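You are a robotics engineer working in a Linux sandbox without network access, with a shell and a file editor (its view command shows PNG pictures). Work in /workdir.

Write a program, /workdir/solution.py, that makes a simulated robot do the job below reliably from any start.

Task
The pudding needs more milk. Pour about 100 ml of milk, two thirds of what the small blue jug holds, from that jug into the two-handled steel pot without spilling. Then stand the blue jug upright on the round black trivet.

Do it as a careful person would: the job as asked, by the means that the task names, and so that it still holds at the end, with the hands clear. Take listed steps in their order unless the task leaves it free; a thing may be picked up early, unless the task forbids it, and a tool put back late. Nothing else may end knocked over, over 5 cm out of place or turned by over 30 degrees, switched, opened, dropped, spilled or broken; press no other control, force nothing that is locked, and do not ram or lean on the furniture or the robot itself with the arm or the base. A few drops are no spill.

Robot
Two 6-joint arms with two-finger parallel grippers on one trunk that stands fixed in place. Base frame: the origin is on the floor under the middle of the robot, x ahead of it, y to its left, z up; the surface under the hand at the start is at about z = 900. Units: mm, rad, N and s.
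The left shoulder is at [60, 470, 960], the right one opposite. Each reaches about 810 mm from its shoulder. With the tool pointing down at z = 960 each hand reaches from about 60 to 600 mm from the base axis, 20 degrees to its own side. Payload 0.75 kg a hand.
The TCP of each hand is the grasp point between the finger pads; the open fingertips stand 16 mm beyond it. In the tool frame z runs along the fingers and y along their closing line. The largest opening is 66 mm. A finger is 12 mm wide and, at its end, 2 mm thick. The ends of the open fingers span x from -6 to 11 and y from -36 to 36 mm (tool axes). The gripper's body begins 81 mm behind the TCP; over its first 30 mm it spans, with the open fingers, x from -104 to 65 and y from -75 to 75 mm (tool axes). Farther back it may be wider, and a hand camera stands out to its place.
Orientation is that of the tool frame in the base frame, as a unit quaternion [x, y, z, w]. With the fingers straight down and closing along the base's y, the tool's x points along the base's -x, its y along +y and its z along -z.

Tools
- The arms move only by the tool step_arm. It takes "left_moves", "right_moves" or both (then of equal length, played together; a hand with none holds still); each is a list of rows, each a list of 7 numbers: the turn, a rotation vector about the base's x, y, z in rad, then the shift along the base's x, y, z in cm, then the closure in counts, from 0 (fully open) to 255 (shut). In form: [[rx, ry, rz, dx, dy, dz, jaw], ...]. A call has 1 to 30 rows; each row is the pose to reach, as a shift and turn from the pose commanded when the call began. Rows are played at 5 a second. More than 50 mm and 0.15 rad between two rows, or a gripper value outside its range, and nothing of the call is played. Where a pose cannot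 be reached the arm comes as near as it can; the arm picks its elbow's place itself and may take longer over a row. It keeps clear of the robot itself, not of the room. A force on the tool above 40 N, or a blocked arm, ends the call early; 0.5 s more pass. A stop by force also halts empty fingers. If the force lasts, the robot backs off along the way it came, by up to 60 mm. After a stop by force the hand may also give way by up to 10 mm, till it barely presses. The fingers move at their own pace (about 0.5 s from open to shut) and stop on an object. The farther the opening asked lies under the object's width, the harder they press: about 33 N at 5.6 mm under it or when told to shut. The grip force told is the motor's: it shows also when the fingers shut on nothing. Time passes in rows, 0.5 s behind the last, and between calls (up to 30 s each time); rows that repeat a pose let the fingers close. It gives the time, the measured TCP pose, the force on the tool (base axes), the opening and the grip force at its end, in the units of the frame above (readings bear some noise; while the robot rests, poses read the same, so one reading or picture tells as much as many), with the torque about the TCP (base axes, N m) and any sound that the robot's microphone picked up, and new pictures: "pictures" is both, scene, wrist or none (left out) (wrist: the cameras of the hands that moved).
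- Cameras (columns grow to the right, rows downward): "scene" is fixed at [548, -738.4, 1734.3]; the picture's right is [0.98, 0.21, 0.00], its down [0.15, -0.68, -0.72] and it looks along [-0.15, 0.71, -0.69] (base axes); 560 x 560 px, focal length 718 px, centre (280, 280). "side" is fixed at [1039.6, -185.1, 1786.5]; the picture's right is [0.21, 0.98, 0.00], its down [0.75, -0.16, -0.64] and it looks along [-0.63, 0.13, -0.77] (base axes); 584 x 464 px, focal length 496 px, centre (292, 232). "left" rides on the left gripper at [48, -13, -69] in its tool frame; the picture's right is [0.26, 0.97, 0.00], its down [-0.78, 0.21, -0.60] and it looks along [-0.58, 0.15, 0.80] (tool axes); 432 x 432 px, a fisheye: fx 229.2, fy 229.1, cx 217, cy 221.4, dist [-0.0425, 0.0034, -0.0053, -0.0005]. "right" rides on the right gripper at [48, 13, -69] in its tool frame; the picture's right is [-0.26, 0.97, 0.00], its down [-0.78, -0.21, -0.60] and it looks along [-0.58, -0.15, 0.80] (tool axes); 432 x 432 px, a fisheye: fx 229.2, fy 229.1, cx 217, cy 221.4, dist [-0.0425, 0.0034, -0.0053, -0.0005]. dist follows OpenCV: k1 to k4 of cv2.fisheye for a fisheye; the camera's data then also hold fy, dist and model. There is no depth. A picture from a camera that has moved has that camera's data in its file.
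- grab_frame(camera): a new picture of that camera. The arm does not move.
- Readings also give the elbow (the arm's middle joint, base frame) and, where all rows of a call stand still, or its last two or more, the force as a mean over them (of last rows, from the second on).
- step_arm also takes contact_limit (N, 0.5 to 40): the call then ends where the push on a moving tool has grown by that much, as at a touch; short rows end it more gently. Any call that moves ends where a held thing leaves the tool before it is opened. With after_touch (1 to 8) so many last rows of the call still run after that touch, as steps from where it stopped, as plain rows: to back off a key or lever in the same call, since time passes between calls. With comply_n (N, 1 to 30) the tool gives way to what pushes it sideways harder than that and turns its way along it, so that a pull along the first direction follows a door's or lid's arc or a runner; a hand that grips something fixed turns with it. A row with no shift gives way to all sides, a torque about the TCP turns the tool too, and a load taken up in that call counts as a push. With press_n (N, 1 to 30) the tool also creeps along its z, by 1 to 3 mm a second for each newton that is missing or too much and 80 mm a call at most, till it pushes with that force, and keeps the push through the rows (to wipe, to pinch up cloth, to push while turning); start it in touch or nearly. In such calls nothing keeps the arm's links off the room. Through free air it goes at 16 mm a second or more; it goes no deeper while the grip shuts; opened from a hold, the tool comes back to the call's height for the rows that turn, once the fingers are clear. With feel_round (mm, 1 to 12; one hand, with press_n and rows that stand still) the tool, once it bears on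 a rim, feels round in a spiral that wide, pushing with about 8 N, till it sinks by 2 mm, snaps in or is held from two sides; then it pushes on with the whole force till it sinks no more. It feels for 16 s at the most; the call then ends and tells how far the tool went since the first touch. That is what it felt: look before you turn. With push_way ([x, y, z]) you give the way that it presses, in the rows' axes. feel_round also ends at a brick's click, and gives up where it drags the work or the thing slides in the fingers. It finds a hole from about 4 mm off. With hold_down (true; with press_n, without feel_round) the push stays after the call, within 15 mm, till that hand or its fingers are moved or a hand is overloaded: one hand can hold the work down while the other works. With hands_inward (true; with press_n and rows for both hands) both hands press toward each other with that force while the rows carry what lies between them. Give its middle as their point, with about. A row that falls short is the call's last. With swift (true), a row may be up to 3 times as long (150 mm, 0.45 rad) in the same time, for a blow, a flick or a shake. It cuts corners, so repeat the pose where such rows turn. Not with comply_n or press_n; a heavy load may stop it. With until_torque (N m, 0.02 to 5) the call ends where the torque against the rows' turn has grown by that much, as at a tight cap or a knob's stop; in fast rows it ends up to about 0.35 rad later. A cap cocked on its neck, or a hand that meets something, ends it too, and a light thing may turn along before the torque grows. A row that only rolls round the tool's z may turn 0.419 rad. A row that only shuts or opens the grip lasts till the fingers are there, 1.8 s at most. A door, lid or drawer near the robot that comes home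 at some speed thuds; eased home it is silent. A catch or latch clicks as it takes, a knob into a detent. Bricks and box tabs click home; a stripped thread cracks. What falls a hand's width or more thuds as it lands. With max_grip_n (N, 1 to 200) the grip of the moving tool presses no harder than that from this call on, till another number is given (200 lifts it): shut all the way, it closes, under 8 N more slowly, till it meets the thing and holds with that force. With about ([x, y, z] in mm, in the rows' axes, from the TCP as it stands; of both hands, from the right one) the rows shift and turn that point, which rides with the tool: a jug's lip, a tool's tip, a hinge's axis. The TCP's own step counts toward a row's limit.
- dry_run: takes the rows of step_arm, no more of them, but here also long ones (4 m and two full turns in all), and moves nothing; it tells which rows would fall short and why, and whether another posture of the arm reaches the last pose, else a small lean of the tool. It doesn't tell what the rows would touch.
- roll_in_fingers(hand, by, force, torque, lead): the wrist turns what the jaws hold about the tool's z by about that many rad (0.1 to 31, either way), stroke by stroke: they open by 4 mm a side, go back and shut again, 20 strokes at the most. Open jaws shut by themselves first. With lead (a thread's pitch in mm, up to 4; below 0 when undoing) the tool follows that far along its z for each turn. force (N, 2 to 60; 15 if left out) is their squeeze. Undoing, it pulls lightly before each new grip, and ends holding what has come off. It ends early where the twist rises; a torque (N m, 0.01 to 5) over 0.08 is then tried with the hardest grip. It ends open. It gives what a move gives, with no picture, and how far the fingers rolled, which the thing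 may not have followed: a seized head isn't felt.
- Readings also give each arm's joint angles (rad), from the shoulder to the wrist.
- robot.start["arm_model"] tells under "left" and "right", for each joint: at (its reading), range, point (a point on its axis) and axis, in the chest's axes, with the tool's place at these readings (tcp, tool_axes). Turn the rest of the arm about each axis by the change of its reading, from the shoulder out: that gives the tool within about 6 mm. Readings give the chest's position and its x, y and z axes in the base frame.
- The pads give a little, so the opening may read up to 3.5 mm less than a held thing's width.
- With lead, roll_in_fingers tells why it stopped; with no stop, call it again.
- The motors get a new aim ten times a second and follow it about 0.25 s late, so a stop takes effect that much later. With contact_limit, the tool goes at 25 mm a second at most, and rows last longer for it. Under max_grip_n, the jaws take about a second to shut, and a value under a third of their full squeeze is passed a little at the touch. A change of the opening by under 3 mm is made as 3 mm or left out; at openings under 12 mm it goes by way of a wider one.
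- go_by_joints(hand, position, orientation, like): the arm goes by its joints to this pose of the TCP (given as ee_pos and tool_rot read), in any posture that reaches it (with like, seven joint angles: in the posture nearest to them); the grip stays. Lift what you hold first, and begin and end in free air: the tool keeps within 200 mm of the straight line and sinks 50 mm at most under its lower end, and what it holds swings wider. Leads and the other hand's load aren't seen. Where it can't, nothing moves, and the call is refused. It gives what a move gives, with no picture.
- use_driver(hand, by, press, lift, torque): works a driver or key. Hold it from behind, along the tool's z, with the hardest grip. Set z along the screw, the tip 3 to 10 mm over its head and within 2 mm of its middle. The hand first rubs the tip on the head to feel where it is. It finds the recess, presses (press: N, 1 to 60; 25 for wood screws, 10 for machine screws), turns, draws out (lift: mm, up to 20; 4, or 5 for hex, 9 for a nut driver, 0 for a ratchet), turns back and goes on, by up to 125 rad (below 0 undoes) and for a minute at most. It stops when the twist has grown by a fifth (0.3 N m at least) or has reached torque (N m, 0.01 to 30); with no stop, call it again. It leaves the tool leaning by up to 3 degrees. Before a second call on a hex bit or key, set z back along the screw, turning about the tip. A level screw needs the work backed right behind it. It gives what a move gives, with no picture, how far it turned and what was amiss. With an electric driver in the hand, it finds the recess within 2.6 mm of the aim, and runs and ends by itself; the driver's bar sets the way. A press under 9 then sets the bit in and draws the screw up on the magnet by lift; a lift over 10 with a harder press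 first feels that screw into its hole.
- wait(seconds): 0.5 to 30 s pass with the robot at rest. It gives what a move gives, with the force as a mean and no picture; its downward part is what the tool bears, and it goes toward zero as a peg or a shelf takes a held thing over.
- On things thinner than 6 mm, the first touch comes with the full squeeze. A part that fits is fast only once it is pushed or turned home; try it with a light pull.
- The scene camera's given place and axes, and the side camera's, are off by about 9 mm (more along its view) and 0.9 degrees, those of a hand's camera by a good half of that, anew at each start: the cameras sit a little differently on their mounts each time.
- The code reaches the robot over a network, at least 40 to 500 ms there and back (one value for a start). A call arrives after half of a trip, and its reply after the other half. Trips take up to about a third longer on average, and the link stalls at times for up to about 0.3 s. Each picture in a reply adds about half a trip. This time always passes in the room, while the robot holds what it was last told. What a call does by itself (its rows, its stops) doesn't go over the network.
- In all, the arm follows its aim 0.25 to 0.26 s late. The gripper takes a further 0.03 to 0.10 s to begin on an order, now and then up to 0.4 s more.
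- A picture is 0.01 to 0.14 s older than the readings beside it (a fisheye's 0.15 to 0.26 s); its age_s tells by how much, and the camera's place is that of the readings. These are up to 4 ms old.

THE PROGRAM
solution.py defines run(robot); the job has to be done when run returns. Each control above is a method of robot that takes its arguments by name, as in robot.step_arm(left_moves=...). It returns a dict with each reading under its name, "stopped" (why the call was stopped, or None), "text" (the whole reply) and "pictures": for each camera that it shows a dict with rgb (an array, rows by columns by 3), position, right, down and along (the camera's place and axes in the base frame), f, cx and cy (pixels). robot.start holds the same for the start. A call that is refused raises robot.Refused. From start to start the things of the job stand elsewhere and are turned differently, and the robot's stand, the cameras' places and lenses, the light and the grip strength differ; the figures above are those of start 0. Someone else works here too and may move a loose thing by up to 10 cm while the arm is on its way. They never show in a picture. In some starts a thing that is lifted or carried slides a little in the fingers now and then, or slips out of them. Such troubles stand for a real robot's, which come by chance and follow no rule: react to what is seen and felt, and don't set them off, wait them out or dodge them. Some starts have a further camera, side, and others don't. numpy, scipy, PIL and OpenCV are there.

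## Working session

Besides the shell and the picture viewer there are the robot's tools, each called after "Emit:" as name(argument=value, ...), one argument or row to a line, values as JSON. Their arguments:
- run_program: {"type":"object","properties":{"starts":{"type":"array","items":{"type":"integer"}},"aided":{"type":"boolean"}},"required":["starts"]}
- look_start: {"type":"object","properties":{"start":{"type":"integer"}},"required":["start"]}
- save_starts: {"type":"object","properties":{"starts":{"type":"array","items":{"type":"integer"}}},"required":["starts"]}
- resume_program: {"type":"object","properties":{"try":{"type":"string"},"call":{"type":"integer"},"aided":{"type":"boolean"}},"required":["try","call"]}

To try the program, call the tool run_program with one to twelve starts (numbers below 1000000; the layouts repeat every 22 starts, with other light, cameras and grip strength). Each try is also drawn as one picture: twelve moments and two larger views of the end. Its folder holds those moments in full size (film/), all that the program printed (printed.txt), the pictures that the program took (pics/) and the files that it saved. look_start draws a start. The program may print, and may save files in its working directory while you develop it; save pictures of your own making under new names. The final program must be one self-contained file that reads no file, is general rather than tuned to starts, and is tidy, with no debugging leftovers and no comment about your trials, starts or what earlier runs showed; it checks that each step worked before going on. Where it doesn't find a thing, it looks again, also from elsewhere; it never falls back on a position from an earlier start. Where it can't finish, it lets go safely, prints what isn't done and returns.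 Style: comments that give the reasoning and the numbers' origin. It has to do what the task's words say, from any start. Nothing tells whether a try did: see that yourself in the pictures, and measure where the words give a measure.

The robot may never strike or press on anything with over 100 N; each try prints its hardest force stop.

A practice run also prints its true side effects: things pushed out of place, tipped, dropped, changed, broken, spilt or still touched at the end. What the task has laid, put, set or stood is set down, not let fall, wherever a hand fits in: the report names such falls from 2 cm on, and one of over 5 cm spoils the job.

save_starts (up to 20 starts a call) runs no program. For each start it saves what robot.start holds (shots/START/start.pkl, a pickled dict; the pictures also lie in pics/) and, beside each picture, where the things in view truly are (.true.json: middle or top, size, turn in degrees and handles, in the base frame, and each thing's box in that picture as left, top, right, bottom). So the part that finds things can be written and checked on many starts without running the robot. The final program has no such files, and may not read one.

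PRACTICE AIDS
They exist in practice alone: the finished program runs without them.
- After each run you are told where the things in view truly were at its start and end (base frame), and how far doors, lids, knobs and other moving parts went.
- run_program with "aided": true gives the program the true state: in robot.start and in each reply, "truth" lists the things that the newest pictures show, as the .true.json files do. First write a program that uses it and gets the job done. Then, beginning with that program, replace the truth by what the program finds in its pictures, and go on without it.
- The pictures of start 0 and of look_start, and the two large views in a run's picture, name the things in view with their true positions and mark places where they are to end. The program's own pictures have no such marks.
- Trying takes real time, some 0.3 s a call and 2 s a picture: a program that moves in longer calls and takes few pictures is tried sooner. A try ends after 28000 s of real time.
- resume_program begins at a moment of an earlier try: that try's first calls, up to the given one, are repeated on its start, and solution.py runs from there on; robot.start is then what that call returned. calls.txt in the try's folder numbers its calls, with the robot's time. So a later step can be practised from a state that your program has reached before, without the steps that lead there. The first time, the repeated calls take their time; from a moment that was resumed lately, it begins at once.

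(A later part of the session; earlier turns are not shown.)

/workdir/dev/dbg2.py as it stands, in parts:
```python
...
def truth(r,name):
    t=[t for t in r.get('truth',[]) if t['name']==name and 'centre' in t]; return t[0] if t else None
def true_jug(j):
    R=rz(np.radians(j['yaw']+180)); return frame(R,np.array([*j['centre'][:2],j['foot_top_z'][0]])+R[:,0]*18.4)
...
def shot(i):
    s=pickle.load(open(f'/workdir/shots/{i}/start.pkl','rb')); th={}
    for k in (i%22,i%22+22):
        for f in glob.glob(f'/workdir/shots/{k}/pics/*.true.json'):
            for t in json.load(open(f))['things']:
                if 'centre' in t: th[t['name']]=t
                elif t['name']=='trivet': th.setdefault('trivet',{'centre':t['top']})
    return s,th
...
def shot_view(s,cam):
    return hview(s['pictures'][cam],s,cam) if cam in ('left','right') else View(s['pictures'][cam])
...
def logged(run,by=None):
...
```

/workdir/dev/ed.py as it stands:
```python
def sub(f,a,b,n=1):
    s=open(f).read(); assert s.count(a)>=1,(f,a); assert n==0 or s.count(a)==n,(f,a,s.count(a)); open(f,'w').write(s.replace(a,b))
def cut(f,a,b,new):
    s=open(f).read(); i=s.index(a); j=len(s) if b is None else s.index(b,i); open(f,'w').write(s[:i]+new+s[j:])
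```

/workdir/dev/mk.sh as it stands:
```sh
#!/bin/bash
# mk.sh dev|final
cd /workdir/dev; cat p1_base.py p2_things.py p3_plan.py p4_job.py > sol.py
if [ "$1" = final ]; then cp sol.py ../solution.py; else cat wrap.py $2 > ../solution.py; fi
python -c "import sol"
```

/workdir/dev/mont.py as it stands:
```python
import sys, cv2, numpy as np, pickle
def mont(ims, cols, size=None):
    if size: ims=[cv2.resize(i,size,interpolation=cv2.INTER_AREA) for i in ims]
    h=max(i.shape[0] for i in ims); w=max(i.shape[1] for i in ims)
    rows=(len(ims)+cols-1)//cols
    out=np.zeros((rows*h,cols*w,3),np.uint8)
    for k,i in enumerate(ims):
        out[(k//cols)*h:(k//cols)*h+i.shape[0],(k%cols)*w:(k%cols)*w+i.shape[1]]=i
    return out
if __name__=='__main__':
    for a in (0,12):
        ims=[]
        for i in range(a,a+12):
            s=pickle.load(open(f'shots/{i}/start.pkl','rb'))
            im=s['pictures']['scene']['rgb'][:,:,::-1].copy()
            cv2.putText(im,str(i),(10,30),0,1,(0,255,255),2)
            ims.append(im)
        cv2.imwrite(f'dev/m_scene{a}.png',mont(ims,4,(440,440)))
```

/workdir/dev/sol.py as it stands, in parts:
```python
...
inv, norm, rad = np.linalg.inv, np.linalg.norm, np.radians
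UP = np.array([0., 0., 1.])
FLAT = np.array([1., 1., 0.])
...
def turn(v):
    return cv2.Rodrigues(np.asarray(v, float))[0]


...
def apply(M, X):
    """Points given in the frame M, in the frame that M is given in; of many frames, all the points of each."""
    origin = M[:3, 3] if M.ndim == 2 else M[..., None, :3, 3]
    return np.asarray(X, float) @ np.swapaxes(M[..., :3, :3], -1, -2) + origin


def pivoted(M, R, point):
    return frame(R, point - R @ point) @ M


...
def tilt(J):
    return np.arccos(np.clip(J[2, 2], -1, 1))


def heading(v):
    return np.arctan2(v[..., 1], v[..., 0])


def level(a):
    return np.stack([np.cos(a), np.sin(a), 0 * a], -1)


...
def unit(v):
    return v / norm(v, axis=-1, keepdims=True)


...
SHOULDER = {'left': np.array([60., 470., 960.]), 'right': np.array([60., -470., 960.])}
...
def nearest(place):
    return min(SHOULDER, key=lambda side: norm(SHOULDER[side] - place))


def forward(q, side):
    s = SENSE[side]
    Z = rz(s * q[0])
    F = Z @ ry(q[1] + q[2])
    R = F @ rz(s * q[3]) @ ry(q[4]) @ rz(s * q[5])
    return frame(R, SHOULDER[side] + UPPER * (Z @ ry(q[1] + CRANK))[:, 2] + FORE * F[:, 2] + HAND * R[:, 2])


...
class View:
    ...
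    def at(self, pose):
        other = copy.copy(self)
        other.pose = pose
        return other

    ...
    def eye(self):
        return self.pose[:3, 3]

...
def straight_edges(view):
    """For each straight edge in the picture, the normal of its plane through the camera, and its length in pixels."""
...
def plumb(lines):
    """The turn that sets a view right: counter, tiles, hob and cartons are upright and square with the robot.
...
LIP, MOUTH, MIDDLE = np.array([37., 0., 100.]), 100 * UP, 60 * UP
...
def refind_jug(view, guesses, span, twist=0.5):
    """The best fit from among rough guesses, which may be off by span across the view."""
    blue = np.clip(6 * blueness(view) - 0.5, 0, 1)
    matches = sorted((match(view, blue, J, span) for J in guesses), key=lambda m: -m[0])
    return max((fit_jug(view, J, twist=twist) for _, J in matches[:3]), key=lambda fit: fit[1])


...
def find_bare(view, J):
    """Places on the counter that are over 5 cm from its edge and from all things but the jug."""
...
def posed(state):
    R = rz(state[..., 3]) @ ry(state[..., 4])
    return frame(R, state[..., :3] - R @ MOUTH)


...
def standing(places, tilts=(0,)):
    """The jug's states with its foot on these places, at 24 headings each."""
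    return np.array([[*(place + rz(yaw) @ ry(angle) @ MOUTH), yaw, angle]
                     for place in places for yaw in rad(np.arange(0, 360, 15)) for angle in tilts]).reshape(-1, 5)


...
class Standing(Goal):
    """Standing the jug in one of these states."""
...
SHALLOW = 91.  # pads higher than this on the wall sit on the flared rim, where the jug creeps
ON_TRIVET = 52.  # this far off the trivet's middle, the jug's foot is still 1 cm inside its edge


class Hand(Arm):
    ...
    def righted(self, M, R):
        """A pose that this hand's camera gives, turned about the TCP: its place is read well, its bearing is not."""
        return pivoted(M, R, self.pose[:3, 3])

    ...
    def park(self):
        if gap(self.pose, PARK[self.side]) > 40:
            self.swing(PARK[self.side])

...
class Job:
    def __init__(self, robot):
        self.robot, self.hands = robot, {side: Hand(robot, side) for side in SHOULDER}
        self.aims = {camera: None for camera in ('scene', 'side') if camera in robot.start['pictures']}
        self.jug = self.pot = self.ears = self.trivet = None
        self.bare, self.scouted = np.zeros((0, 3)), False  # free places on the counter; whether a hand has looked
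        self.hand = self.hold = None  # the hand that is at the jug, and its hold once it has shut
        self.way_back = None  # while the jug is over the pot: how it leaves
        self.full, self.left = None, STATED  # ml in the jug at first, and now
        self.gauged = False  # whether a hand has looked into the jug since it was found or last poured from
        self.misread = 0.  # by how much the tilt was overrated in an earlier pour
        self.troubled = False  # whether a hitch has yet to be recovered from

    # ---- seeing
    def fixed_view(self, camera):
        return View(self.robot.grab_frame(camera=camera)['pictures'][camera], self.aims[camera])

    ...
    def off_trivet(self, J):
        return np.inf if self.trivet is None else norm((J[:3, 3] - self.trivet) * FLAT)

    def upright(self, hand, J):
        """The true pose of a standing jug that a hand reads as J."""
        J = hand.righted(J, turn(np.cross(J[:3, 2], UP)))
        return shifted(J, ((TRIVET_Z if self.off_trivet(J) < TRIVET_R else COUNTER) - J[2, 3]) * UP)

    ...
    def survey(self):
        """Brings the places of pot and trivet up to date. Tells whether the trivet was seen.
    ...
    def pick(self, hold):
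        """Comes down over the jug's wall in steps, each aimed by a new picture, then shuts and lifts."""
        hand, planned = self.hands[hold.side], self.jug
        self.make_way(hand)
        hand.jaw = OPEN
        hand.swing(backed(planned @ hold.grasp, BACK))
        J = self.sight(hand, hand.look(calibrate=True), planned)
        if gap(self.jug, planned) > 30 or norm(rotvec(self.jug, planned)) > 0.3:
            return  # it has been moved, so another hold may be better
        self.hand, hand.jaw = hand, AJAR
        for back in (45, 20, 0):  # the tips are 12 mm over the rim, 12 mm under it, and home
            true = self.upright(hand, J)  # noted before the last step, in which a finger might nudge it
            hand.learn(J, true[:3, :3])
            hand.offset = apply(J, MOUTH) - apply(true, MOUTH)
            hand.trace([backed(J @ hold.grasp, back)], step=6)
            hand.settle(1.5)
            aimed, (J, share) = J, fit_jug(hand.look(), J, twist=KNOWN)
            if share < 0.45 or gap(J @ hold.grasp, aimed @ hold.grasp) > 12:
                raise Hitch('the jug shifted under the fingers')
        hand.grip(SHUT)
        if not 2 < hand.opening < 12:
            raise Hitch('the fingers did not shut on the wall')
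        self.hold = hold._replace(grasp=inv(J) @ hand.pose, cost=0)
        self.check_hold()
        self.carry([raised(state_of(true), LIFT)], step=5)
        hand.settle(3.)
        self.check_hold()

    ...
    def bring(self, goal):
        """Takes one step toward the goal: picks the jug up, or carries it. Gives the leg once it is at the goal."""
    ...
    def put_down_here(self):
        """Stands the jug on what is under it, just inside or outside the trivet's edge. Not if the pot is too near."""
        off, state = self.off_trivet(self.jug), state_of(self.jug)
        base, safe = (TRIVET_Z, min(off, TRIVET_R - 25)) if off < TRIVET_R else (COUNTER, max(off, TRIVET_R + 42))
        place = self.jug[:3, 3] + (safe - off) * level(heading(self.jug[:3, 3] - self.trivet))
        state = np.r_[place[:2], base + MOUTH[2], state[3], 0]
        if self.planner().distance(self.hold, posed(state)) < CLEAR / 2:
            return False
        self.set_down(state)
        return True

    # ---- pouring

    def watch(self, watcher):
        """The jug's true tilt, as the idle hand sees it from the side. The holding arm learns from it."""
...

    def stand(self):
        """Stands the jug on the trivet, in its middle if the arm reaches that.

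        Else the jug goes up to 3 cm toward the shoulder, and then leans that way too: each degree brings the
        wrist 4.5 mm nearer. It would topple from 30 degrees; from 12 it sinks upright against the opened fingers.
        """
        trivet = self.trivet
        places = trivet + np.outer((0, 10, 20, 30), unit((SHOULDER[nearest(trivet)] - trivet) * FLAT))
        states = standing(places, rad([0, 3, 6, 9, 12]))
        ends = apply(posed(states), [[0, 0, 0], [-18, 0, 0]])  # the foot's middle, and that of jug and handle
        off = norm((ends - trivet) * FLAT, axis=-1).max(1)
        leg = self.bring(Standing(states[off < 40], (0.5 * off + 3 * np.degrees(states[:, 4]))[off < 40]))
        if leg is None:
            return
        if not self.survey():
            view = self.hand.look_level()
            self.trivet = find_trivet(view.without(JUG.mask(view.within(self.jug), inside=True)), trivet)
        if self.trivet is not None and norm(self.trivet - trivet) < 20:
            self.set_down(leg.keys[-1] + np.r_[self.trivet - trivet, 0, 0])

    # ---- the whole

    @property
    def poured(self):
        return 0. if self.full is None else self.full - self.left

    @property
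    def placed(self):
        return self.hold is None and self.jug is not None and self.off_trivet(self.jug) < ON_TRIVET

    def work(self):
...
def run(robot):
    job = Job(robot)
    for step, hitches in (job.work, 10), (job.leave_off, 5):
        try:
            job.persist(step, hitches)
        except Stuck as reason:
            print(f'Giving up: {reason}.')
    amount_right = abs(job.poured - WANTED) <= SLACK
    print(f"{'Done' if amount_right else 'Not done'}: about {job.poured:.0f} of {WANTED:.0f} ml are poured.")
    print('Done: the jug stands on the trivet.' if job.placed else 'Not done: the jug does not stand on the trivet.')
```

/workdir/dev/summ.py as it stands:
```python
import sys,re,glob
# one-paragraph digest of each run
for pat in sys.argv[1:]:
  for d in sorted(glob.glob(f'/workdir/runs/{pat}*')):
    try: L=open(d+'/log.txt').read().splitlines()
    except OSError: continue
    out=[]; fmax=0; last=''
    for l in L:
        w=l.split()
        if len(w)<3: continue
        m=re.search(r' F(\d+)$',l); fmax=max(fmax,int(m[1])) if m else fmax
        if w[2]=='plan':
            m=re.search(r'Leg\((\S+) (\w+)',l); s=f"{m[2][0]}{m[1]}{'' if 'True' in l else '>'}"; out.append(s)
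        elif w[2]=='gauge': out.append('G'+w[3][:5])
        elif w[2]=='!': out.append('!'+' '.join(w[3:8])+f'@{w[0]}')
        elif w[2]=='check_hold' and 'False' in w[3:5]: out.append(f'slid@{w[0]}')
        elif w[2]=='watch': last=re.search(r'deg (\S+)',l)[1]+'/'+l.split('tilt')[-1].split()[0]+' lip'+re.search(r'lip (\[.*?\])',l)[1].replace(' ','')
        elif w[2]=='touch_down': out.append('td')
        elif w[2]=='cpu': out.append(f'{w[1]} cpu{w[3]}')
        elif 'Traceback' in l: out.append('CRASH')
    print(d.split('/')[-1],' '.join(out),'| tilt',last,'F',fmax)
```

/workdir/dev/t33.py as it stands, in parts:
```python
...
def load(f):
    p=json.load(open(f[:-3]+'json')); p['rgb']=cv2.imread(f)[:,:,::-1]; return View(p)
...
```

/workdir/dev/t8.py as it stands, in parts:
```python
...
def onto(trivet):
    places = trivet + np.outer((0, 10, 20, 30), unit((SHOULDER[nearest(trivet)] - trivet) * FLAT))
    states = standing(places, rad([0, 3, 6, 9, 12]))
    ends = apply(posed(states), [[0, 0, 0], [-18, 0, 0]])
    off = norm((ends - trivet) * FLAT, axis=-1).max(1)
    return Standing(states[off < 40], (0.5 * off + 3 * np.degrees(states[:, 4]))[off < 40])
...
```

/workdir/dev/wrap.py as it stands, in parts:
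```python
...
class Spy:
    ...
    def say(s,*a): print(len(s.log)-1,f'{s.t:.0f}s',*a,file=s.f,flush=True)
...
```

```bash
cd /workdir/dev; cp p4_job.py p4_v1.py; cat ed.py; cat t8.py; python - <<'E'
from ed import *
f='p4_job.py'
sub(f,"""ON_TRIVET = 52.  # this far off the trivet's middle, the jug's foot is still 1 cm inside its edge
""","""ON_TRIVET = 52.  # this far off the trivet's middle, the jug's foot is still 1 cm inside its edge
LEANING = rad(4)  # twice the error of a lean that a fixed camera sees, and half the slope of a tipped trivet
""")
sub(f,"""        self.troubled = False  # whether a hitch has yet to be recovered from
""","""        self.axis, self.tips = UP, []  # the standing jug's axis, and the headings toward which the trivet has tipped
        self.troubled = False  # whether a hitch has yet to be recovered from
""")
sub(f,"""        J = hand.righted(J, turn(np.cross(J[:3, 2], UP)))
""","""        J = hand.righted(J, turn(np.cross(J[:3, 2], self.axis)))
""")
sub(f,"""        self.hold = hold._replace(grasp=inv(J) @ hand.pose, cost=0)
""","""        self.hold, self.axis = hold._replace(grasp=inv(J) @ hand.pose, cost=0), UP
""")
cut(f,"    def stand(self):","        if not self.survey():",'''    def on_trivet(self):
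        """The goal of standing the jug on the trivet: near its middle, upright and on its safe half, reach allowing.

        The trivet lies at the counter's left end, so one of its four feet, up to 35 degrees from straight left,
        may hang in the air. It then tips under a load on that half; 18 mm are twice the error in placing.
        For reach the jug may go 3 cm toward the shoulder, and lean that way: each degree brings the wrist 4.5 mm
        nearer. It would topple from 30 degrees; from 12 it sinks upright against the opened fingers.
        """
        weak, weight = (self.tips[-1], 100) if self.tips else (np.pi / 2, 35)
        home = unit((SHOULDER[nearest(self.trivet)] - self.trivet) * FLAT)
        places = [self.trivet + a * home - b * level(weak) for a in (0, 10, 20, 30) for b in (0, 22)]
        states = standing(places, rad([0, 3, 6, 9, 12]))
        # The foot's middle, and that of jug and handle, from the trivet's.
        ends = (apply(posed(states), [[0, 0, 0], [-18, 0, 0]]) - self.trivet) * FLAT
        off, outward = norm(ends, axis=-1).max(1), (ends[:, 0] @ level(weak + rad([-35, 35])).T).max(1)
        costs = 0.5 * off + 3 * np.degrees(states[:, 4]) + weight * np.clip(1 + outward / 18, 0, 1)
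        return Standing(states[off < 42], (costs - costs.min())[off < 42])

    def stand(self):
        trivet, leg = self.trivet, self.bring(self.on_trivet())
        if leg is None:
            return
''')
sub(f,"""    # ---- the whole
""",'''    def check_upright(self):
        """With the hands out of the way, sees whether the trivet has tipped. The least lean that is seen counts."""
        for hand in self.hands.values():
            hand.park()
        fits = [refind_jug(self.fixed_view(camera), [self.jug], 40) for camera in self.aims]
        J = min((J for J, share in fits if share > 0.6), key=tilt, default=self.jug)
        if tilt(J) > LEANING:
            self.axis = J[:3, 2]
            self.tips.append(heading(self.axis))
            raise (Hitch if len(self.tips) < 3 else Stuck)('the jug leans on the trivet')

    # ---- the whole
''')
sub(f,"""        return self.hold is None and self.jug is not None and self.off_trivet(self.jug) < ON_TRIVET
""","""        stands = self.hold is None and self.jug is not None and self.axis[2] > np.cos(LEANING)
        return stands and self.off_trivet(self.jug) < ON_TRIVET
""")
sub(f,"""        else:
            return True
        return False

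    def leave_off""","""        else:
            self.check_upright()
            return True
        return False

    def leave_off""")
sub(f,"""    print('Done: the jug stands on the trivet.' if job.placed else 'Not done: the jug does not stand on the trivet.')
""","""    print('Done: the jug stands' if job.placed else 'Not done: the jug does not stand', 'upright on the trivet.')
""")
E
./mk.sh dev; awk 'length>120{print FILENAME": "FNR": "length}' sol.py; grep -n -A32 "def on_trivet" sol.py
```

```text
def sub(f,a,b,n=1):
    s=open(f).read(); assert s.count(a)>=1,(f,a); assert n==0 or s.count(a)==n,(f,a,s.count(a)); open(f,'w').write(s.replace(a,b))
def cut(f,a,b,new):
    s=open(f).read(); i=s.index(a); j=len(s) if b is None else s.index(b,i); open(f,'w').write(s[:i]+new+s[j:])
from dbg2 import *
import time
def onto(trivet):
    places = trivet + np.outer((0, 10, 20, 30), unit((SHOULDER[nearest(trivet)] - trivet) * FLAT))
    states = standing(places, rad([0, 3, 6, 9, 12]))
    ends = apply(posed(states), [[0, 0, 0], [-18, 0, 0]])
    off = norm((ends - trivet) * FLAT, axis=-1).max(1)
    return Standing(states[off < 40], (0.5 * off + 3 * np.degrees(states[:, 4]))[off < 40])
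for i in map(int,sys.argv[1:]):
    s,th=shot(i); Jt=true_jug(th['milk jug'])
    pot=np.r_[th['steel pot']['centre'][:2],RIM_Z]; tr=np.r_[th['trivet']['centre'][:2],TRIVET_Z]; ears=rad(th['steel pot']['yaw'])
    bare=box(np.arange(pot[0]-290+56,500,6),np.arange(-150,250,6),[COUNTER])
    t0=time.time(); P=Planner(pot,ears,tr,bare)
    msg=f"{i} d{norm((tr-SHOULDER['left'])[:2]):.0f}"
    st=state_of(Jt); holds=HOLDS; held=False
    for goal in (Pouring(pot,rad(54),rad(73)),onto(tr)):
        for n in range(5):
            leg,final=P.plan(holds,st,goal,held)
            if leg.hold is None: msg+=' NONE'; break
            g=leg.hold.grasp
            J=posed(np.r_[leg.path,between(leg.keys,4)]); M=J@g; e=ease(M,leg.hold.side); c=P.clearance(np.concatenate([apply(J, JUG.hull), apply(M, HAND_HULL)], 1)).min()
            msg+=f" [{leg.hold.side[0]} {leg.merit:.0f} e{e.min():.0f} w{deg(heading(g[:3,3])):.0f} l{deg(np.arccos(-g[2,2])):.0f} h{(norm(np.diff(leg.path[:,:3],axis=0),axis=1)*(leg.path[1:,2]>1045)).sum():.0f} {leg.keys[-1,:2].round() if not(final and isinstance(goal,Pouring)) else 'POUR'}]"
            if final: st=leg.keys[0]; holds=[leg.hold._replace(cost=0)]; held=True; break
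            st=leg.keys[-1]; holds=HOLDS; held=False
    print(msg,round(time.time()-t0,1),leg.hold and norm(posed(leg.keys[-1])[:2,3]-tr[:2]).round(),deg(leg.keys[-1,4]).round(),flush=True)
1349:    def on_trivet(self):
1350-        """The goal of standing the jug on the trivet: near its middle, upright and on its safe half, reach allowing.
1351-
1352-        The trivet lies at the counter's left end, so one of its four feet, up to 35 degrees from straight left,
1353-        may hang in the air. It then tips under a load on that half; 18 mm are twice the error in placing.
1354-        For reach the jug may go 3 cm toward the shoulder, and lean that way: each degree brings the wrist 4.5 mm
1355-        nearer. It would topple from 30 degrees; from 12 it sinks upright against the opened fingers.
1356-        """
1357-        weak, weight = (self.tips[-1], 100) if self.tips else (np.pi / 2, 35)
1358-        home = unit((SHOULDER[nearest(self.trivet)] - self.trivet) * FLAT)
1359-        places = [self.trivet + a * home - b * level(weak) for a in (0, 10, 20, 30) for b in (0, 22)]
1360-        states = standing(places, rad([0, 3, 6, 9, 12]))
1361-        # The foot's middle, and that of jug and handle, from the trivet's.
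1362-        ends = (apply(posed(states), [[0, 0, 0], [-18, 0, 0]]) - self.trivet) * FLAT
1363-        off, outward = norm(ends, axis=-1).max(1), (ends[:, 0] @ level(weak + rad([-35, 35])).T).max(1)
1364-        costs = 0.5 * off + 3 * np.degrees(states[:, 4]) + weight * np.clip(1 + outward / 18, 0, 1)
1365-        return Standing(states[off < 42], (costs - costs.min())[off < 42])
1366-
1367-    def stand(self):
1368-        trivet, leg = self.trivet, self.bring(self.on_trivet())
1369-        if leg is None:
1370-            return
1371-        if not self.survey():
1372-            view = self.hand.look_level()
1373-            self.trivet = find_trivet(view.without(JUG.mask(view.within(self.jug), inside=True)), trivet)
1374-        if self.trivet is not None and norm(self.trivet - trivet) < 20:
1375-            self.set_down(leg.keys[-1] + np.r_[self.trivet - trivet, 0, 0])
1376-
1377-    def check_upright(self):
1378-        """With the hands out of the way, sees whether the trivet has tipped. The least lean that is seen counts."""
1379-        for hand in self.hands.values():
1380-            hand.park()
1381-        fits = [refind_jug(self.fixed_view(camera), [self.jug], 40) for camera in self.aims]
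```

```bash
cd /workdir/dev; python - <<'E'
from ed import *
cut('t8.py','def onto','for i in map','''def onto(trivet):
    j=Job.__new__(Job); j.trivet=trivet; j.tips=[]; return j.on_trivet()
''')
sub('t8.py',"leg.hold and norm(posed(leg.keys[-1])[:2,3]-tr[:2]).round()","leg.hold and (posed(leg.keys[-1])[:2,3]-tr[:2]).round()")
E
(python t8.py 0 1 2 3 4 5 & python t8.py 6 7 8 9 10 & python t8.py 11 12 13 14 15 16 & python t8.py 17 18 19 20 21; wait) | sort -n | sed 's/\(^[0-9]* d[0-9]*\).*POUR\]/\1/'
```

```text
0 d556 [r 20 e27 w-90 l21 h75 [346.   0.]] [l 12 e12 w-60 l21 h0 [584. 263.]] 5.6 [  0. -22.] 0.0
1 d581 [r 17 e22 w-90 l21 h74 [296.   0.]] [l 0 e21 w60 l26 h0 [577. 193.]] 8.7 [  0. -22.] 3.0
2 d566 [r 15 e26 w-90 l21 h115 [296. -42.]] [l 11 e20 w60 l26 h0 [561. 184.]] 4.5 [  0. -22.] 0.0
3 d525 [r 19 e81 w-90 l21 h74 [290. -36.]] [l 20 e25 w-60 l21 h0 [550. 260.]] 8.0 [  0. -22.] 0.0
4 d548 [r 18 e31 w-90 l21 h74 [296.   0.]] [l 17 e17 w-60 l21 h0 [560. 224.]] 8.3 [  0. -22.] 0.0
5 d554 [l 9 e14 w90 l21 h89 [594. 302.]] 0.1 [  0. -22.] 0.0
6 d606 [r 17 e22 w-90 l21 h74 [296.   0.]] [l -16 e12 w60 l26 h0 [609. 213.]] 12.9 [  0. -22.] 6.0
7 d665 [r 20 e31 w-90 l21 h75 [346.   0.]] [l 19 e31 w-60 l21 h0 [346.  84.]] [l -62 e22 w60 l26 h0 [618. 211.]] 13.3 [-27.  12.] 12.0
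8 d562 [r 15 e26 w-90 l21 h115 [296. -42.]] [l 11 e23 w60 l26 h0 [550. 173.]] 16.8 [  0. -22.] 0.0
9 d594 [l -14 e20 w90 l21 h89 [605. 254.]] 3.0 [  0. -22.] 9.0
10 d546 [l 13 e19 w90 l21 h87 [578. 275.]] 0.1 [  0. -22.] 0.0
11 d554 [r 15 e26 w-90 l21 h115 [294. -42.]] [l 12 e24 w60 l26 h0 [544. 179.]] 22.0 [  0. -22.] 0.0
12 d604 [r 16 e21 w-90 l21 h113 [298.   0.]] [l -16 e12 w60 l26 h0 [595. 187.]] 14.8 [  0. -22.] 6.0
13 d643 [r 4 e5 w-90 l21 h75 [346.   0.]] [l -45 e7 w60 l26 h0 [622. 180.]] 5.6 [  0. -22.] 12.0
14 d552 [r 15 e26 w-90 l21 h115 [296. -42.]] [l 12 e28 w60 l26 h0 [556. 205.]] 10.8 [  0. -22.] 0.0
15 d572 [l -5 e23 w90 l21 h85 [588. 256.]] 2.2 [  0. -22.] 6.0
16 d507 [r 16 e85 w-90 l21 h113 [288. -36.]] [l 20 e28 w-60 l21 h0 [512. 219.]] 8.6 [  0. -22.] 0.0
17 d586 [r 17 e22 w-90 l21 h74 [296.   0.]] [l -3 e16 w60 l26 h0 [586. 199.]] 12.8 [  0. -22.] 3.0
18 d626 [l -36 e5 w90 l21 h90 [637. 265.]] 10.7 [  0. -22.] 12.0
19 d518 [r 19 e54 w-90 l21 h74 [296.   0.]] [l 20 e28 w-60 l21 h0 [537. 246.]] 8.2 [  0. -22.] 0.0
20 d602 [r 14 e22 w-90 l21 h115 [296.   0.]] [l -13 e16 w60 l26 h0 [586. 178.]] 17.0 [  0. -22.] 6.0
21 d574 [r 17 e22 w-90 l21 h74 [296.   0.]] [l 6 e15 w60 l26 h0 [588. 223.]] 3.8 [  0. -22.] 0.0
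```

```bash
cd /workdir/dev; cat > h_tip.py <<'E'
def HOOK(R):
    jug=[t for t in R.start['truth'] if t['name']=='milk jug'][0]['centre']
    J=sol.Job; f=J.on_trivet
    if (round(jug[0]),round(jug[1]))==(365,111):
        def bad(s):
            if s.tips: return f(s)
            return sol.Standing(sol.standing([s.trivet+[-15,15,0]]))
        J.on_trivet=bad
    cu=J.check_upright
    def cu2(s):
        try: cu(s)
        finally: R.say('upright',s.axis,R.truth.get('milk jug'),R.truth.get('trivet'))
    J.check_upright=cu2
E
./mk.sh dev h_tip.py
```

```text
(no output)
```

Emit:
run_program(
  starts=[132,22,124,137,123,128],
  aided=true,
)

```text
start 132: the program ran to its end; ended at 443 s after 330 calls; force stops 0; side effects: none; picture: runs/027_start132/film.png
truly, at the start (base frame, mm): milk jug middle [365.0, 111.0, 950.0], turned 125.0 degrees; steel pot middle [580.0, -70.0, 951.0], turned -90.0 degrees; trivet top [584.0, 285.0, 918.0], turned 0.0 degrees; ramekin middle [647.0, -525.0, 932.0], turned -53.0 degrees; trivet middle [584.0, 285.0, 909.0], turned 0.0 degrees; ramekin middle [647.0, -395.0, 932.0], turned -90.0 degrees
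truly, at the end (base frame, mm): milk jug middle [579.0, 289.0, 968.0], turned 136.0 degrees; steel pot middle [580.0, -70.0, 951.0], turned -90.0 degrees; trivet middle [584.0, 285.0, 909.0], turned 0.0 degrees; ramekin middle [647.0, -525.0, 932.0], turned -53.0 degrees; ramekin middle [647.0, -395.0, 932.0], turned -90.0 degrees
truly, parts that move: top baking drawer unit drawer slides from 0 (shut) to 470 (open) mm: 0 at the start, 0 to 0 on the way, 0 at the end; second baking drawer unit drawer slides from 0 (shut) to 470 (open) mm: 0 at the start, 0 to 0 on the way, 0 at the end; kitchen scale tare button slides from 0 (shut) to 2 (open) mm: -0 at the start, -0 to -0 on the way, -0 at the end; oven temperature dial turns from 0 (shut) to 260 (open) degrees: 0 at the start, 0 to 0 on the way, 0 at the end; front right knob turns from 0 (shut) to 160 (open) degrees: 0 at the start, 0 to 0 on the way, 0 at the end; back right knob turns from 0 (shut) to 160 (open) degrees: 0 at the start, 0 to 0 on the way, 0 at the end; back left knob turns from 0 (shut) to 160 (open) degrees: 0 at the start, 0 to 0 on the way, 0 at the end
Hitch: the jug leans on the trivet.
Done: about 103 of 100 ml are poured.
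Done: the jug stands upright on the trivet.

start 22: the program ran to its end; ended at 332 s after 242 calls; force stops 0; side effects: none; picture: runs/027_start22/film.png
truly, at the start (base frame, mm): milk jug middle [365.0, 111.0, 950.0], turned 125.0 degrees; steel pot middle [580.0, -70.0, 951.0], turned -90.0 degrees; trivet top [584.0, 285.0, 918.0], turned 0.0 degrees; ramekin middle [647.0, -525.0, 932.0], turned -53.0 degrees; ramekin middle [647.0, -395.0, 932.0], turned -90.0 degrees; trivet middle [584.0, 285.0, 909.0], turned 0.0 degrees
truly, at the end (base frame, mm): milk jug middle [583.0, 277.0, 968.0], turned 136.0 degrees; steel pot middle [580.0, -70.0, 951.0], turned -90.0 degrees; trivet top [584.0, 285.0, 918.0], turned 0.0 degrees; trivet middle [584.0, 285.0, 909.0], turned 0.0 degrees; ramekin middle [647.0, -525.0, 932.0], turned -53.0 degrees; ramekin middle [647.0, -395.0, 932.0], turned -90.0 degrees
truly, parts that move: top baking drawer unit drawer slides from 0 (shut) to 470 (open) mm: 0 at the start, 0 to 0 on the way, 0 at the end; second baking drawer unit drawer slides from 0 (shut) to 470 (open) mm: 0 at the start, 0 to 0 on the way, 0 at the end; kitchen scale tare button slides from 0 (shut) to 2 (open) mm: -0 at the start, -0 to -0 on the way, -0 at the end; front right knob turns from 0 (shut) to 160 (open) degrees: 0 at the start, 0 to 0 on the way, 0 at the end; back right knob turns from 0 (shut) to 160 (open) degrees: 0 at the start, 0 to 0 on the way, 0 at the end; oven temperature dial turns from 0 (shut) to 260 (open) degrees: 0 at the start, 0 to 0 on the way, 0 at the end; back left knob turns from 0 (shut) to 160 (open) degrees: 0 at the start, 0 to 0 on the way, 0 at the end
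Hitch: the jug leans on the trivet.
Done: about 102 of 100 ml are poured.
Done: the jug stands upright on the trivet.

start 124: the program ran to its end; ended at 510 s after 320 calls; force stops 0; side effects: none; picture: runs/027_start124/film.png
truly, at the start (base frame, mm): milk jug middle [345.0, 129.0, 950.0], turned -84.0 degrees; steel pot middle [530.0, -120.0, 951.0], turned -90.0 degrees; trivet top [556.0, 227.0, 918.0], turned -90.0 degrees; ramekin middle [597.0, -445.0, 932.0], turned -90.0 degrees; ramekin middle [597.0, -575.0, 932.0], turned -53.0 degrees; trivet middle [556.0, 227.0, 909.0], turned -90.0 degrees; ramekin middle [597.0, -705.0, 932.0], turned -16.0 degrees; wooden tray middle [662.0, -575.0, 931.0], turned -90.0 degrees
truly, at the end (base frame, mm): milk jug middle [574.0, 194.0, 968.0], turned -4.0 degrees; steel pot middle [530.0, -120.0, 951.0], turned -90.0 degrees; trivet top [556.0, 227.0, 918.0], turned -90.0 degrees; ramekin middle [597.0, -445.0, 932.0], turned -90.0 degrees; ramekin middle [597.0, -575.0, 932.0], turned -53.0 degrees; front right knob middle [643.0, 517.0, 921.0], turned to 0.0 degrees (shut 0.0, open 160.0); oven temperature dial middle [535.0, 431.0, 808.0], turned to 0.0 degrees (shut 0.0, open 260.0); back right knob middle [643.0, 570.0, 921.0], turned to 0.0 degrees (shut 0.0, open 160.0); trivet middle [556.0, 227.0, 909.0], turned -90.0 degrees
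truly, parts that move: top baking drawer unit drawer slides from 0 (shut) to 470 (open) mm: 0 at the start, 0 to 0 on the way, 0 at the end; oven temperature dial turns from 0 (shut) to 260 (open) degrees: 0 at the start, 0 to 0 on the way, 0 at the end; front right knob turns from 0 (shut) to 160 (open) degrees: 0 at the start, 0 to 0 on the way, 0 at the end; back right knob turns from 0 (shut) to 160 (open) degrees: 0 at the start, 0 to 0 on the way, 0 at the end; back left knob turns from 0 (shut) to 160 (open) degrees: 0 at the start, 0 to 0 on the way, 0 at the end; second baking drawer unit drawer slides from 0 (shut) to 470 (open) mm: 0 at the start, 0 to 0 on the way, 0 at the end; kitchen scale tare button slides from 0 (shut) to 2 (open) mm: -0 at the start, -0 to -0 on the way, -0 at the end; front left knob turns from 0 (shut) to 160 (open) degrees: 0 at the start, 0 to 0 on the way, 0 at the end
Done: about 103 of 100 ml are poured.
Done: the jug stands upright on the trivet.

start 137: the program ran to its end; ended at 181 s after 106 calls; force stops 0; side effects: none; picture: runs/027_start137/film.png
truly, at the start (base frame, mm): milk jug middle [436.0, 242.0, 950.0], turned -88.0 degrees; steel pot middle [517.0, -31.0, 951.0], turned -81.0 degrees; trivet top [594.0, 324.0, 918.0], turned -78.0 degrees; ramekin middle [597.0, -475.0, 932.0], turned -53.0 degrees; ramekin middle [597.0, -345.0, 932.0], turned -90.0 degrees; ramekin middle [597.0, -605.0, 932.0], turned -16.0 degrees; trivet middle [594.0, 324.0, 909.0], turned -78.0 degrees; wooden tray middle [662.0, -475.0, 931.0], turned -90.0 degrees
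truly, at the end (base frame, mm): milk jug middle [609.0, 283.0, 968.0], turned -37.0 degrees; steel pot middle [517.0, -31.0, 951.0], turned -81.0 degrees; trivet top [594.0, 324.0, 918.0], turned -78.0 degrees; ramekin middle [597.0, -475.0, 932.0], turned -53.0 degrees; ramekin middle [597.0, -345.0, 932.0], turned -90.0 degrees; ramekin middle [597.0, -605.0, 932.0], turned -16.0 degrees; trivet middle [594.0, 324.0, 909.0], turned -78.0 degrees; front right knob middle [643.0, 617.0, 921.0], turned to 0.0 degrees (shut 0.0, open 160.0); wooden tray middle [662.0, -475.0, 931.0], turned -90.0 degrees
truly, parts that move: oven temperature dial turns from 0 (shut) to 260 (open) degrees: 0 at the start, 0 to 0 on the way, 0 at the end; top baking drawer unit drawer slides from 0 (shut) to 470 (open) mm: 0 at the start, 0 to 0 on the way, 0 at the end; front right knob turns from 0 (shut) to 160 (open) degrees: 0 at the start, 0 to 0 on the way, 0 at the end; second baking drawer unit drawer slides from 0 (shut) to 470 (open) mm: 0 at the start, 0 to 0 on the way, 0 at the end; kitchen scale tare button slides from 0 (shut) to 2 (open) mm: -0 at the start, -0 to -0 on the way, -0 at the end; back right knob turns from 0 (shut) to 160 (open) degrees: 0 at the start, 0 to 0 on the way, 0 at the end; back left knob turns from 0 (shut) to 160 (open) degrees: 0 at the start, 0 to 0 on the way, 0 at the end; front left knob turns from 0 (shut) to 160 (open) degrees: 0 at the start, 0 to 0 on the way, 0 at the end
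Done: about 97 of 100 ml are poured.
Done: the jug stands upright on the trivet.

start 123: the program ran to its end; ended at 409 s after 257 calls; force stops 0; side effects: none; picture: runs/027_start123/film.png
truly, at the start (base frame, mm): milk jug middle [404.0, 173.0, 950.0], turned -144.0 degrees; steel pot middle [580.0, -70.0, 951.0], turned -90.0 degrees; trivet top [642.0, 197.0, 918.0], turned -94.0 degrees; ramekin middle [647.0, -525.0, 932.0], turned -53.0 degrees; ramekin middle [647.0, -395.0, 932.0], turned -90.0 degrees
truly, at the end (base frame, mm): milk jug middle [662.0, 162.0, 968.0], turned -17.0 degrees; steel pot middle [580.0, -70.0, 951.0], turned -90.0 degrees; trivet top [642.0, 197.0, 918.0], turned -94.0 degrees; ramekin middle [647.0, -525.0, 932.0], turned -53.0 degrees; ramekin middle [647.0, -395.0, 932.0], turned -90.0 degrees
truly, parts that move: top baking drawer unit drawer slides from 0 (shut) to 470 (open) mm: 0 at the start, 0 to 0 on the way, 0 at the end; oven temperature dial turns from 0 (shut) to 260 (open) degrees: 0 at the start, 0 to 0 on the way, 0 at the end; second baking drawer unit drawer slides from 0 (shut) to 470 (open) mm: 0 at the start, 0 to 0 on the way, 0 at the end; kitchen scale tare button slides from 0 (shut) to 2 (open) mm: -0 at the start, -0 to -0 on the way, -0 at the end; front right knob turns from 0 (shut) to 160 (open) degrees: 0 at the start, 0 to 0 on the way, 0 at the end; back right knob turns from 0 (shut) to 160 (open) degrees: 0 at the start, 0 to 0 on the way, 0 at the end; back left knob turns from 0 (shut) to 160 (open) degrees: 0 at the start, 0 to 0 on the way, 0 at the end
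Done: about 96 of 100 ml are poured.
Done: the jug stands upright on the trivet.

start 128: the program ran to its end; ended at 290 s after 210 calls; force stops 0; side effects: none; picture: runs/027_start128/film.png
truly, at the start (base frame, mm): milk jug middle [370.0, 75.0, 950.0], turned -128.0 degrees; steel pot middle [580.0, -20.0, 951.0], turned -90.0 degrees; trivet top [657.0, 282.0, 918.0], turned 102.0 degrees; ramekin middle [647.0, -475.0, 932.0], turned -53.0 degrees; ramekin middle [647.0, -345.0, 932.0], turned -90.0 degrees; ramekin middle [647.0, -605.0, 932.0], turned -16.0 degrees
truly, at the end (base frame, mm): milk jug middle [675.0, 254.0, 968.0], turned 3.0 degrees; steel pot middle [580.0, -20.0, 951.0], turned -90.0 degrees; trivet top [657.0, 282.0, 918.0], turned 102.0 degrees; ramekin middle [647.0, -475.0, 932.0], turned -53.0 degrees; ramekin middle [647.0, -345.0, 932.0], turned -90.0 degrees; ramekin middle [647.0, -605.0, 932.0], turned -16.0 degrees
truly, parts that move: top baking drawer unit drawer slides from 0 (shut) to 470 (open) mm: 0 at the start, 0 to 0 on the way, 0 at the end; second baking drawer unit drawer slides from 0 (shut) to 470 (open) mm: 0 at the start, 0 to 0 on the way, 0 at the end; kitchen scale tare button slides from 0 (shut) to 2 (open) mm: -0 at the start, -0 to -0 on the way, -0 at the end; oven temperature dial turns from 0 (shut) to 260 (open) degrees: 0 at the start, 0 to 0 on the way, 0 at the end; front right knob turns from 0 (shut) to 160 (open) degrees: 0 at the start, 0 to 0 on the way, 0 at the end
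Done: about 96 of 100 ml are poured.
Done: the jug stands upright on the trivet.
```

```bash
cd /workdir/dev; python summ.py 027; for r in 132 22; do echo == $r; grep -h -E "upright|touch_down" ../runs/027_start$r/log.txt | cut -c1-420 | tail -5; done; for r in 124 137 123 128; do echo == $r; grep -E "survey|plan|sight|check_hold" ../runs/027_start$r/log.txt | tail -7 | cut -c1-260; done
```

```text
027_start123 G149.8 l19> l18> td r14 r20 r20> td G53.47 l11> l19> td l-48 l-44 td 409s cpu36 | tilt 73.8/73 lip[-5.-23.71.] F 30
027_start124 G152.6 l13> l19> td r14 slid@74 td r12 r12 r15> td G49.99 l12 slid@209 td l7 l17 slid@249 td l11 l17 td 509s cpu48 | tilt 72.3/72 lip[-14.-17.68.] F 30
027_start128 G152.2 l19> slid@25 td l19> l19> td l-24 l-24 l19> td G56.72 l-27 l-23 td 289s cpu31 | tilt 72.9/72 lip[-31.30.70.] F 30
027_start132 G149.4 l16> l16> td r15 r18 r15> td G46.65 l15 l20 slid@179 td l20 l20 slid@222 td l20 l20 td l11 l7 td 443s cpu36 | tilt 73.4/73 lip[-17.-11.72.] F 29
027_start137 G151.9 l11 l9 l3 td G55.45 180s cpu15 | tilt 72.4/73 lip[-35.31.74.] F 26
027_start22 G148.8 l19> l13> td r17 r16 r20> td G46.44 l14 l20 td l1 l-5 td 332s cpu33 | tilt 73.3/73 lip[-16.-3.66.] F 32
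== 132
231 334s touch_down None [457.06 123.29 999.08] [-14.9, 13.1, -9.9]
278 385s touch_down None [ 564.72  270.21 1000.27] [7.7, -2.6, 4.6]
288 396s upright [-0.06  0.13  0.99] {'name': 'milk jug', 'centre': [554.0, 318.0, 963.0], 'size': [115.0, 75.0, 100.0], 'yaw': 136.0, 'tilt': 8, 'foot_top_z': [905.0, 1022.0], 'handles': [[515.0, 356.0, 970.0]]} {'name': 'trivet', 'centre': [584.0, 286.0, 909.0], 'size': [180.0, 180.0, 18.0], 'yaw': 0.0, 'tilt': 8, 'foot_top_z': [884.0, 935.0]}
320 431s touch_down None [586.03 250.66 999.39] [-3.8, 1.7, -1.9]
330 443s upright [0. 0. 1.] {'name': 'milk jug', 'centre': [579.0, 289.0, 968.0], 'size': [115.0, 75.0, 100.0], 'yaw': 136.0, 'tilt': 0, 'foot_top_z': [918.0, 1018.0], 'handles': [[541.0, 326.0, 982.0]]} {'name': 'trivet', 'centre': [584.0, 285.0, 909.0], 'size': [180.0, 180.0, 18.0], 'yaw': 0.0, 'tilt': 0, 'foot_top_z': [900.0, 918.0]}
== 22
134 201s touch_down None [323.3  -10.51 988.02] [3.6, 4.6, 0.2]
195 281s touch_down None [558.72 269.62 995.97] [5.7, -2.5, 0.7]
205 292s upright [-0.05  0.12  0.99] {'name': 'milk jug', 'centre': [560.0, 315.0, 964.0], 'size': [115.0, 75.0, 100.0], 'yaw': 121.0, 'tilt': 8, 'foot_top_z': [906.0, 1022.0], 'handles': [[531.0, 362.0, 970.0]]} {'name': 'trivet', 'centre': [584.0, 286.0, 909.0], 'size': [180.0, 180.0, 18.0], 'yaw': 0.0, 'tilt': 8, 'foot_top_z': [884.0, 935.0]}
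232 321s touch_down None [ 589.87  240.95 1001.25] [-20.7, 7.9, -11.8]
242 332s upright [0. 0. 1.] {'name': 'milk jug', 'centre': [583.0, 277.0, 968.0], 'size': [115.0, 75.0, 100.0], 'yaw': 136.0, 'tilt': 0, 'foot_top_z': [918.0, 1018.0], 'handles': [[544.0, 315.0, 982.0]]} {'name': 'trivet', 'centre': [584.0, 285.0, 909.0], 'size': [180.0, 180.0, 18.0], 'yaw': 0.0, 'tilt': 0, 'foot_top_z': [900.0, 918.0]}
== 124
294 474s check_hold None True grasp [14.1 23.2 83.2] [-159.    42.3   35.5] open 5.3 askew [-2.12 -2.72 -0.  ] [0.01 0.1  0.04] mid [524. 139. 991.] yaw -1 tilt 0.5 | true [518.0, 137.0, 992.0] yaw -1.0 tilt 0 F25
295 474s survey True pot [ 536. -128. 1001.] trivet [562. 222. 918.] | [[530.0, -120.0, 951.0], [556.0, 227.0, 909.0]]
297 479s check_hold None True grasp [13.9 23.2 84. ] [-159.1   42.2   35.2] open 5.3 askew [-2.12 -2.72 -0.  ] [0.01 0.1  0.04] mid [586. 198. 987.] yaw -0 tilt 0.1 | true [581.0, 198.0, 988.0] yaw 0.0 tilt 0 F28
298 479s survey True pot [ 538. -128. 1001.] trivet [562. 218. 918.] | [[530.0, -120.0, 951.0], [556.0, 227.0, 909.0]]
299 479s survey True pot [ 538. -128. 1001.] trivet [562. 220. 918.] | [[530.0, -120.0, 951.0], [556.0, 227.0, 909.0]]
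315 502s sight [556.7 204.8 914.2] [  2.2  -4.9 172. ] mid [578. 194. 968.] yaw -8 tilt 0.0 | true [574.0, 194.0, 968.0] yaw -4.0 tilt 0 F30
317 502s survey True pot [ 538. -126. 1001.] trivet [562. 222. 918.] | [[530.0, -120.0, 951.0], [556.0, 227.0, 909.0]]
== 137
76 131s survey True pot [ 520.  -36. 1001.] trivet [594. 316. 918.] | [[517.0, -31.0, 951.0], [594.0, 324.0, 909.0]]
78 136s check_hold None True grasp [-4.1 26.7 83.5] [-172.8  -12.1   25.5] open 4.2 askew [ 3.01 -0.2  -0.  ] [-0.07 -0.11  4.58] mid [607. 286. 986.] yaw -30 tilt 3.2 | true [606.0, 283.0, 989.0] yaw -34.0 tilt 3 F25
79 136s survey True pot [ 520.  -34. 1001.] trivet [594. 316. 918.] | [[517.0, -31.0, 951.0], [594.0, 324.0, 909.0]]
80 136s survey True pot [ 520.  -34. 1001.] trivet [594. 316. 918.] | [[517.0, -31.0, 951.0], [594.0, 324.0, 909.0]]
97 157s sight [590.8 287.6 919.4] [  1.1   5.3 145.1] mid [611. 286. 968.] yaw -35 tilt 0.0 | true [609.0, 283.0, 968.0] yaw -37.0 tilt 0 F25
100 167s sight [591.6 291.6 910.9] [ -0.1   6.7 145.5] mid [611. 296. 968.] yaw -34 tilt 0.0 | true [609.0, 283.0, 968.0] yaw -37.0 tilt 0 F19
102 167s survey True pot [ 520.  -26. 1001.] trivet [596. 330. 918.] | [[517.0, -31.0, 951.0], [594.0, 324.0, 909.0]]
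== 123
232 377s check_hold None True grasp [11.9 24.5 85.2] [-163.    33.2   36.5] open 5.4 askew [-0.7   1.57 -0.  ] [ 0.04 -0.02  4.51] mid [563. 163. 985.] yaw -6 tilt 0.7 | true [564.0, 164.0, 988.0] yaw -7.0 tilt 1 F24
233 377s survey True pot [ 580.  -84. 1001.] trivet [642. 186. 918.] | [[580.0, -70.0, 951.0], [642.0, 197.0, 909.0]]
235 382s check_hold None True grasp [12.1 24.5 85.6] [-163.    33.3   37. ] open 5.4 askew [-0.7   1.57 -0.  ] [ 0.04 -0.02  4.51] mid [651. 157. 988.] yaw -15 tilt 11.6 | true [654.0, 160.0, 992.0] yaw -16.0 tilt 14 F25
236 382s survey True pot [ 582.  -84. 1001.] trivet [642. 186. 918.] | [[580.0, -70.0, 951.0], [642.0, 197.0, 909.0]]
237 382s survey True pot [ 582.  -84. 1001.] trivet [640. 186. 918.] | [[580.0, -70.0, 951.0], [642.0, 197.0, 909.0]]
252 402s sight [645.4 166.  919.4] [  0.3  -0.6 164.6] mid [664. 160. 968.] yaw -15 tilt 0.0 | true [662.0, 162.0, 968.0] yaw -17.0 tilt 0 F30
254 402s survey True pot [ 582.  -78. 1001.] trivet [644. 194. 918.] | [[580.0, -70.0, 951.0], [642.0, 197.0, 909.0]]
== 128
185 261s check_hold None True grasp [15.5 22.8 84.9] [-159.6   42.7   37.5] open 4.9 askew [-2.44 -1.28  0.  ] [0.01 0.03 1.65] mid [575. 230. 983.] yaw -0 tilt 0.2 | true [570.0, 233.0, 984.0] yaw 4.0 tilt 0 F23
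186 261s survey True pot [ 580.  -30. 1001.] trivet [660. 276. 918.] | [[580.0, -20.0, 951.0], [657.0, 282.0, 909.0]]
189 267s check_hold None True grasp [14.6 22.6 85.9] [-159.6   42.2   36.4] open 4.9 askew [-2.44 -1.28  0.  ] [0.01 0.03 1.65] mid [678. 256. 990.] yaw -1 tilt 12.9 | true [674.0, 259.0, 990.0] yaw 4.0 tilt 12 F10
190 267s survey True pot [ 580.  -30. 1001.] trivet [660. 274. 918.] | [[580.0, -20.0, 951.0], [657.0, 282.0, 909.0]]
191 267s survey True pot [ 578.  -30. 1001.] trivet [660. 274. 918.] | [[580.0, -20.0, 951.0], [657.0, 282.0, 909.0]]
205 284s sight [662.2 258.7 919.2] [ -1.3  -6.1 177.7] mid [678. 248. 968.] yaw -2 tilt 0.0 | true [675.0, 254.0, 968.0] yaw 3.0 tilt 0 F28
207 284s survey True pot [ 578.  -30. 1001.] trivet [660. 272. 918.] | [[580.0, -20.0, 951.0], [657.0, 282.0, 909.0]]
```

```bash
cd /workdir/dev; cat > t34.py <<'E'
from dbg2 import *
from multiprocessing import Pool
def one(i):
    s,th=shot(i); Jt=true_jug(th['milk jug']); ram=max(t['centre'][1] for f in glob.glob(f'/workdir/shots/{i%22}/pics/*.true.json')+glob.glob(f'/workdir/shots/{i%22+22}/pics/*.true.json') for t in json.load(open(f))['things'] if t['name']=='ramekin')
    edge=350+ram+395; msg=f"{i} room {edge-th['trivet']['centre'][1]:.0f}"
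    for cam in ('scene','side'):
        if cam not in s['pictures']: continue
        v=shot_view(s,cam); J,q=refind_jug(v,[Jt],70)
        if q<0.6: msg+=f' {cam} nojug'; continue
        a,b=(unit(apply(M,MIDDLE)-v.eye) for M in (J,Jt)); v=v.at(pivoted(v.pose,turn(np.cross(a,b)),v.eye))
        B=find_bare(v,Jt); msg+=f" | {cam}{'' if v.eye[0]>Jt[0,3] else '(no)'} {B[:,1].max()+50-edge if len(B) else np.nan:.0f}"
    return msg
if __name__=='__main__':
    for m in Pool(4).map(one,range(40)): print(m)
E
time python t34.py
cat > t35.py <<'E'
from dbg2 import *
for d in sorted(glob.glob('/workdir/runs/02[0-37]_*')):
    run=d.split('/')[-1]; L=pickle.load(open(d+'/log.pkl','rb')); tr=L[0][2].get('truth')
    if not tr: continue
    i=int(run.split('start')[1]); s,th=shot(i%22); Jt=true_jug(th['milk jug'])
    ram=max(t['centre'][1] for f in glob.glob(f'/workdir/shots/{i%22}/pics/*.true.json')+glob.glob(f'/workdir/shots/{i%22+22}/pics/*.true.json') for t in json.load(open(f))['things'] if t['name']=='ramekin'); edge=745+ram
    for k,v,r in logged(run)[:3]:
        if r['by']!='look_level': continue
        side=L[k][1]['camera']; tcp=forward(np.delete(r[side+'_joint angles'],2),side)[:3,3]
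        v=v.at(pivoted(v.pose,plumb(straight_edges(v)),tcp)); B=find_bare(v,Jt); print(run,side,round(B[:,1].max()+50-edge) if len(B) else None,end='; ')
E
python t35.py
```

```text
0 room 65 | scene -14 | side -14
1 room 135 | scene -14 | side -2
2 room 94 | scene 0 | side -12
3 room 118 | scene -4 | side(no) -10
4 room 104 | scene -14 | side(no) -8
5 room 76 | scene(no) 2 | side -10
6 room 115 | scene -14 | side -8
7 room 107 | scene -12 | side -6
8 room 105 | scene -6 | side(no) -12
9 room 82 | scene(no) -14 | side -176
10 room 103 | scene -4 | side(no) -10
11 room 149 | scene -8 | side(no) -8
12 room 91 | scene -12 | side(no) -12
13 room 153 | scene -8 | side -38
14 room 73 | scene -12 | side(no) -6
15 room 125 | scene 26 | side -10
16 room 109 | scene(no) -2 | side -8
17 room 129 | scene -14 | side -8
18 room 118 | scene -10 | side(no) -4
19 room 82 | scene(no) -8 | side -2
20 room 103 | scene -12 | side -6
21 room 105 | scene -356 | side(no) -2
22 room 65 | scene -8 | side -8
23 room 135 | scene(no) -14 | side -14
24 room 94 | scene -6 | side -6
25 room 118 | scene -16 | side(no) -10
26 room 104 | scene(no) -8 | side -2
27 room 76 | scene -10 | side -10
28 room 115 | scene -8 | side -8
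29 room 107 | scene -12 | side -60
30 room 105 | scene -6 | side -390
31 room 82 | scene(no) -8 | side -8
32 room 103 | scene -10 | side(no) 2
33 room 149 | scene(no) -2 | side -8
34 room 91 | scene(no) -12 | side -6
35 room 153 | scene(no) -8 | side -2
36 room 73 | scene 0 | side(no) -6
37 room 125 | scene 8 | side -4
38 room 109 | scene -14 | side -2
39 room 129 | scene -2 | side -14
real	0m6.497s
user	0m10.358s
sys	0m1.233s
Traceback (most recent call last):
  File "/workdir/dev/t35.py", line 9, in <module>
    side=L[k][1]['camera']; tcp=forward(np.delete(r[side+'_joint angles'],2),side)[:3,3]
                                                  ~^^^^^^^^^^^^^^^^^^^^^^
KeyError: 'right_joint angles'
```

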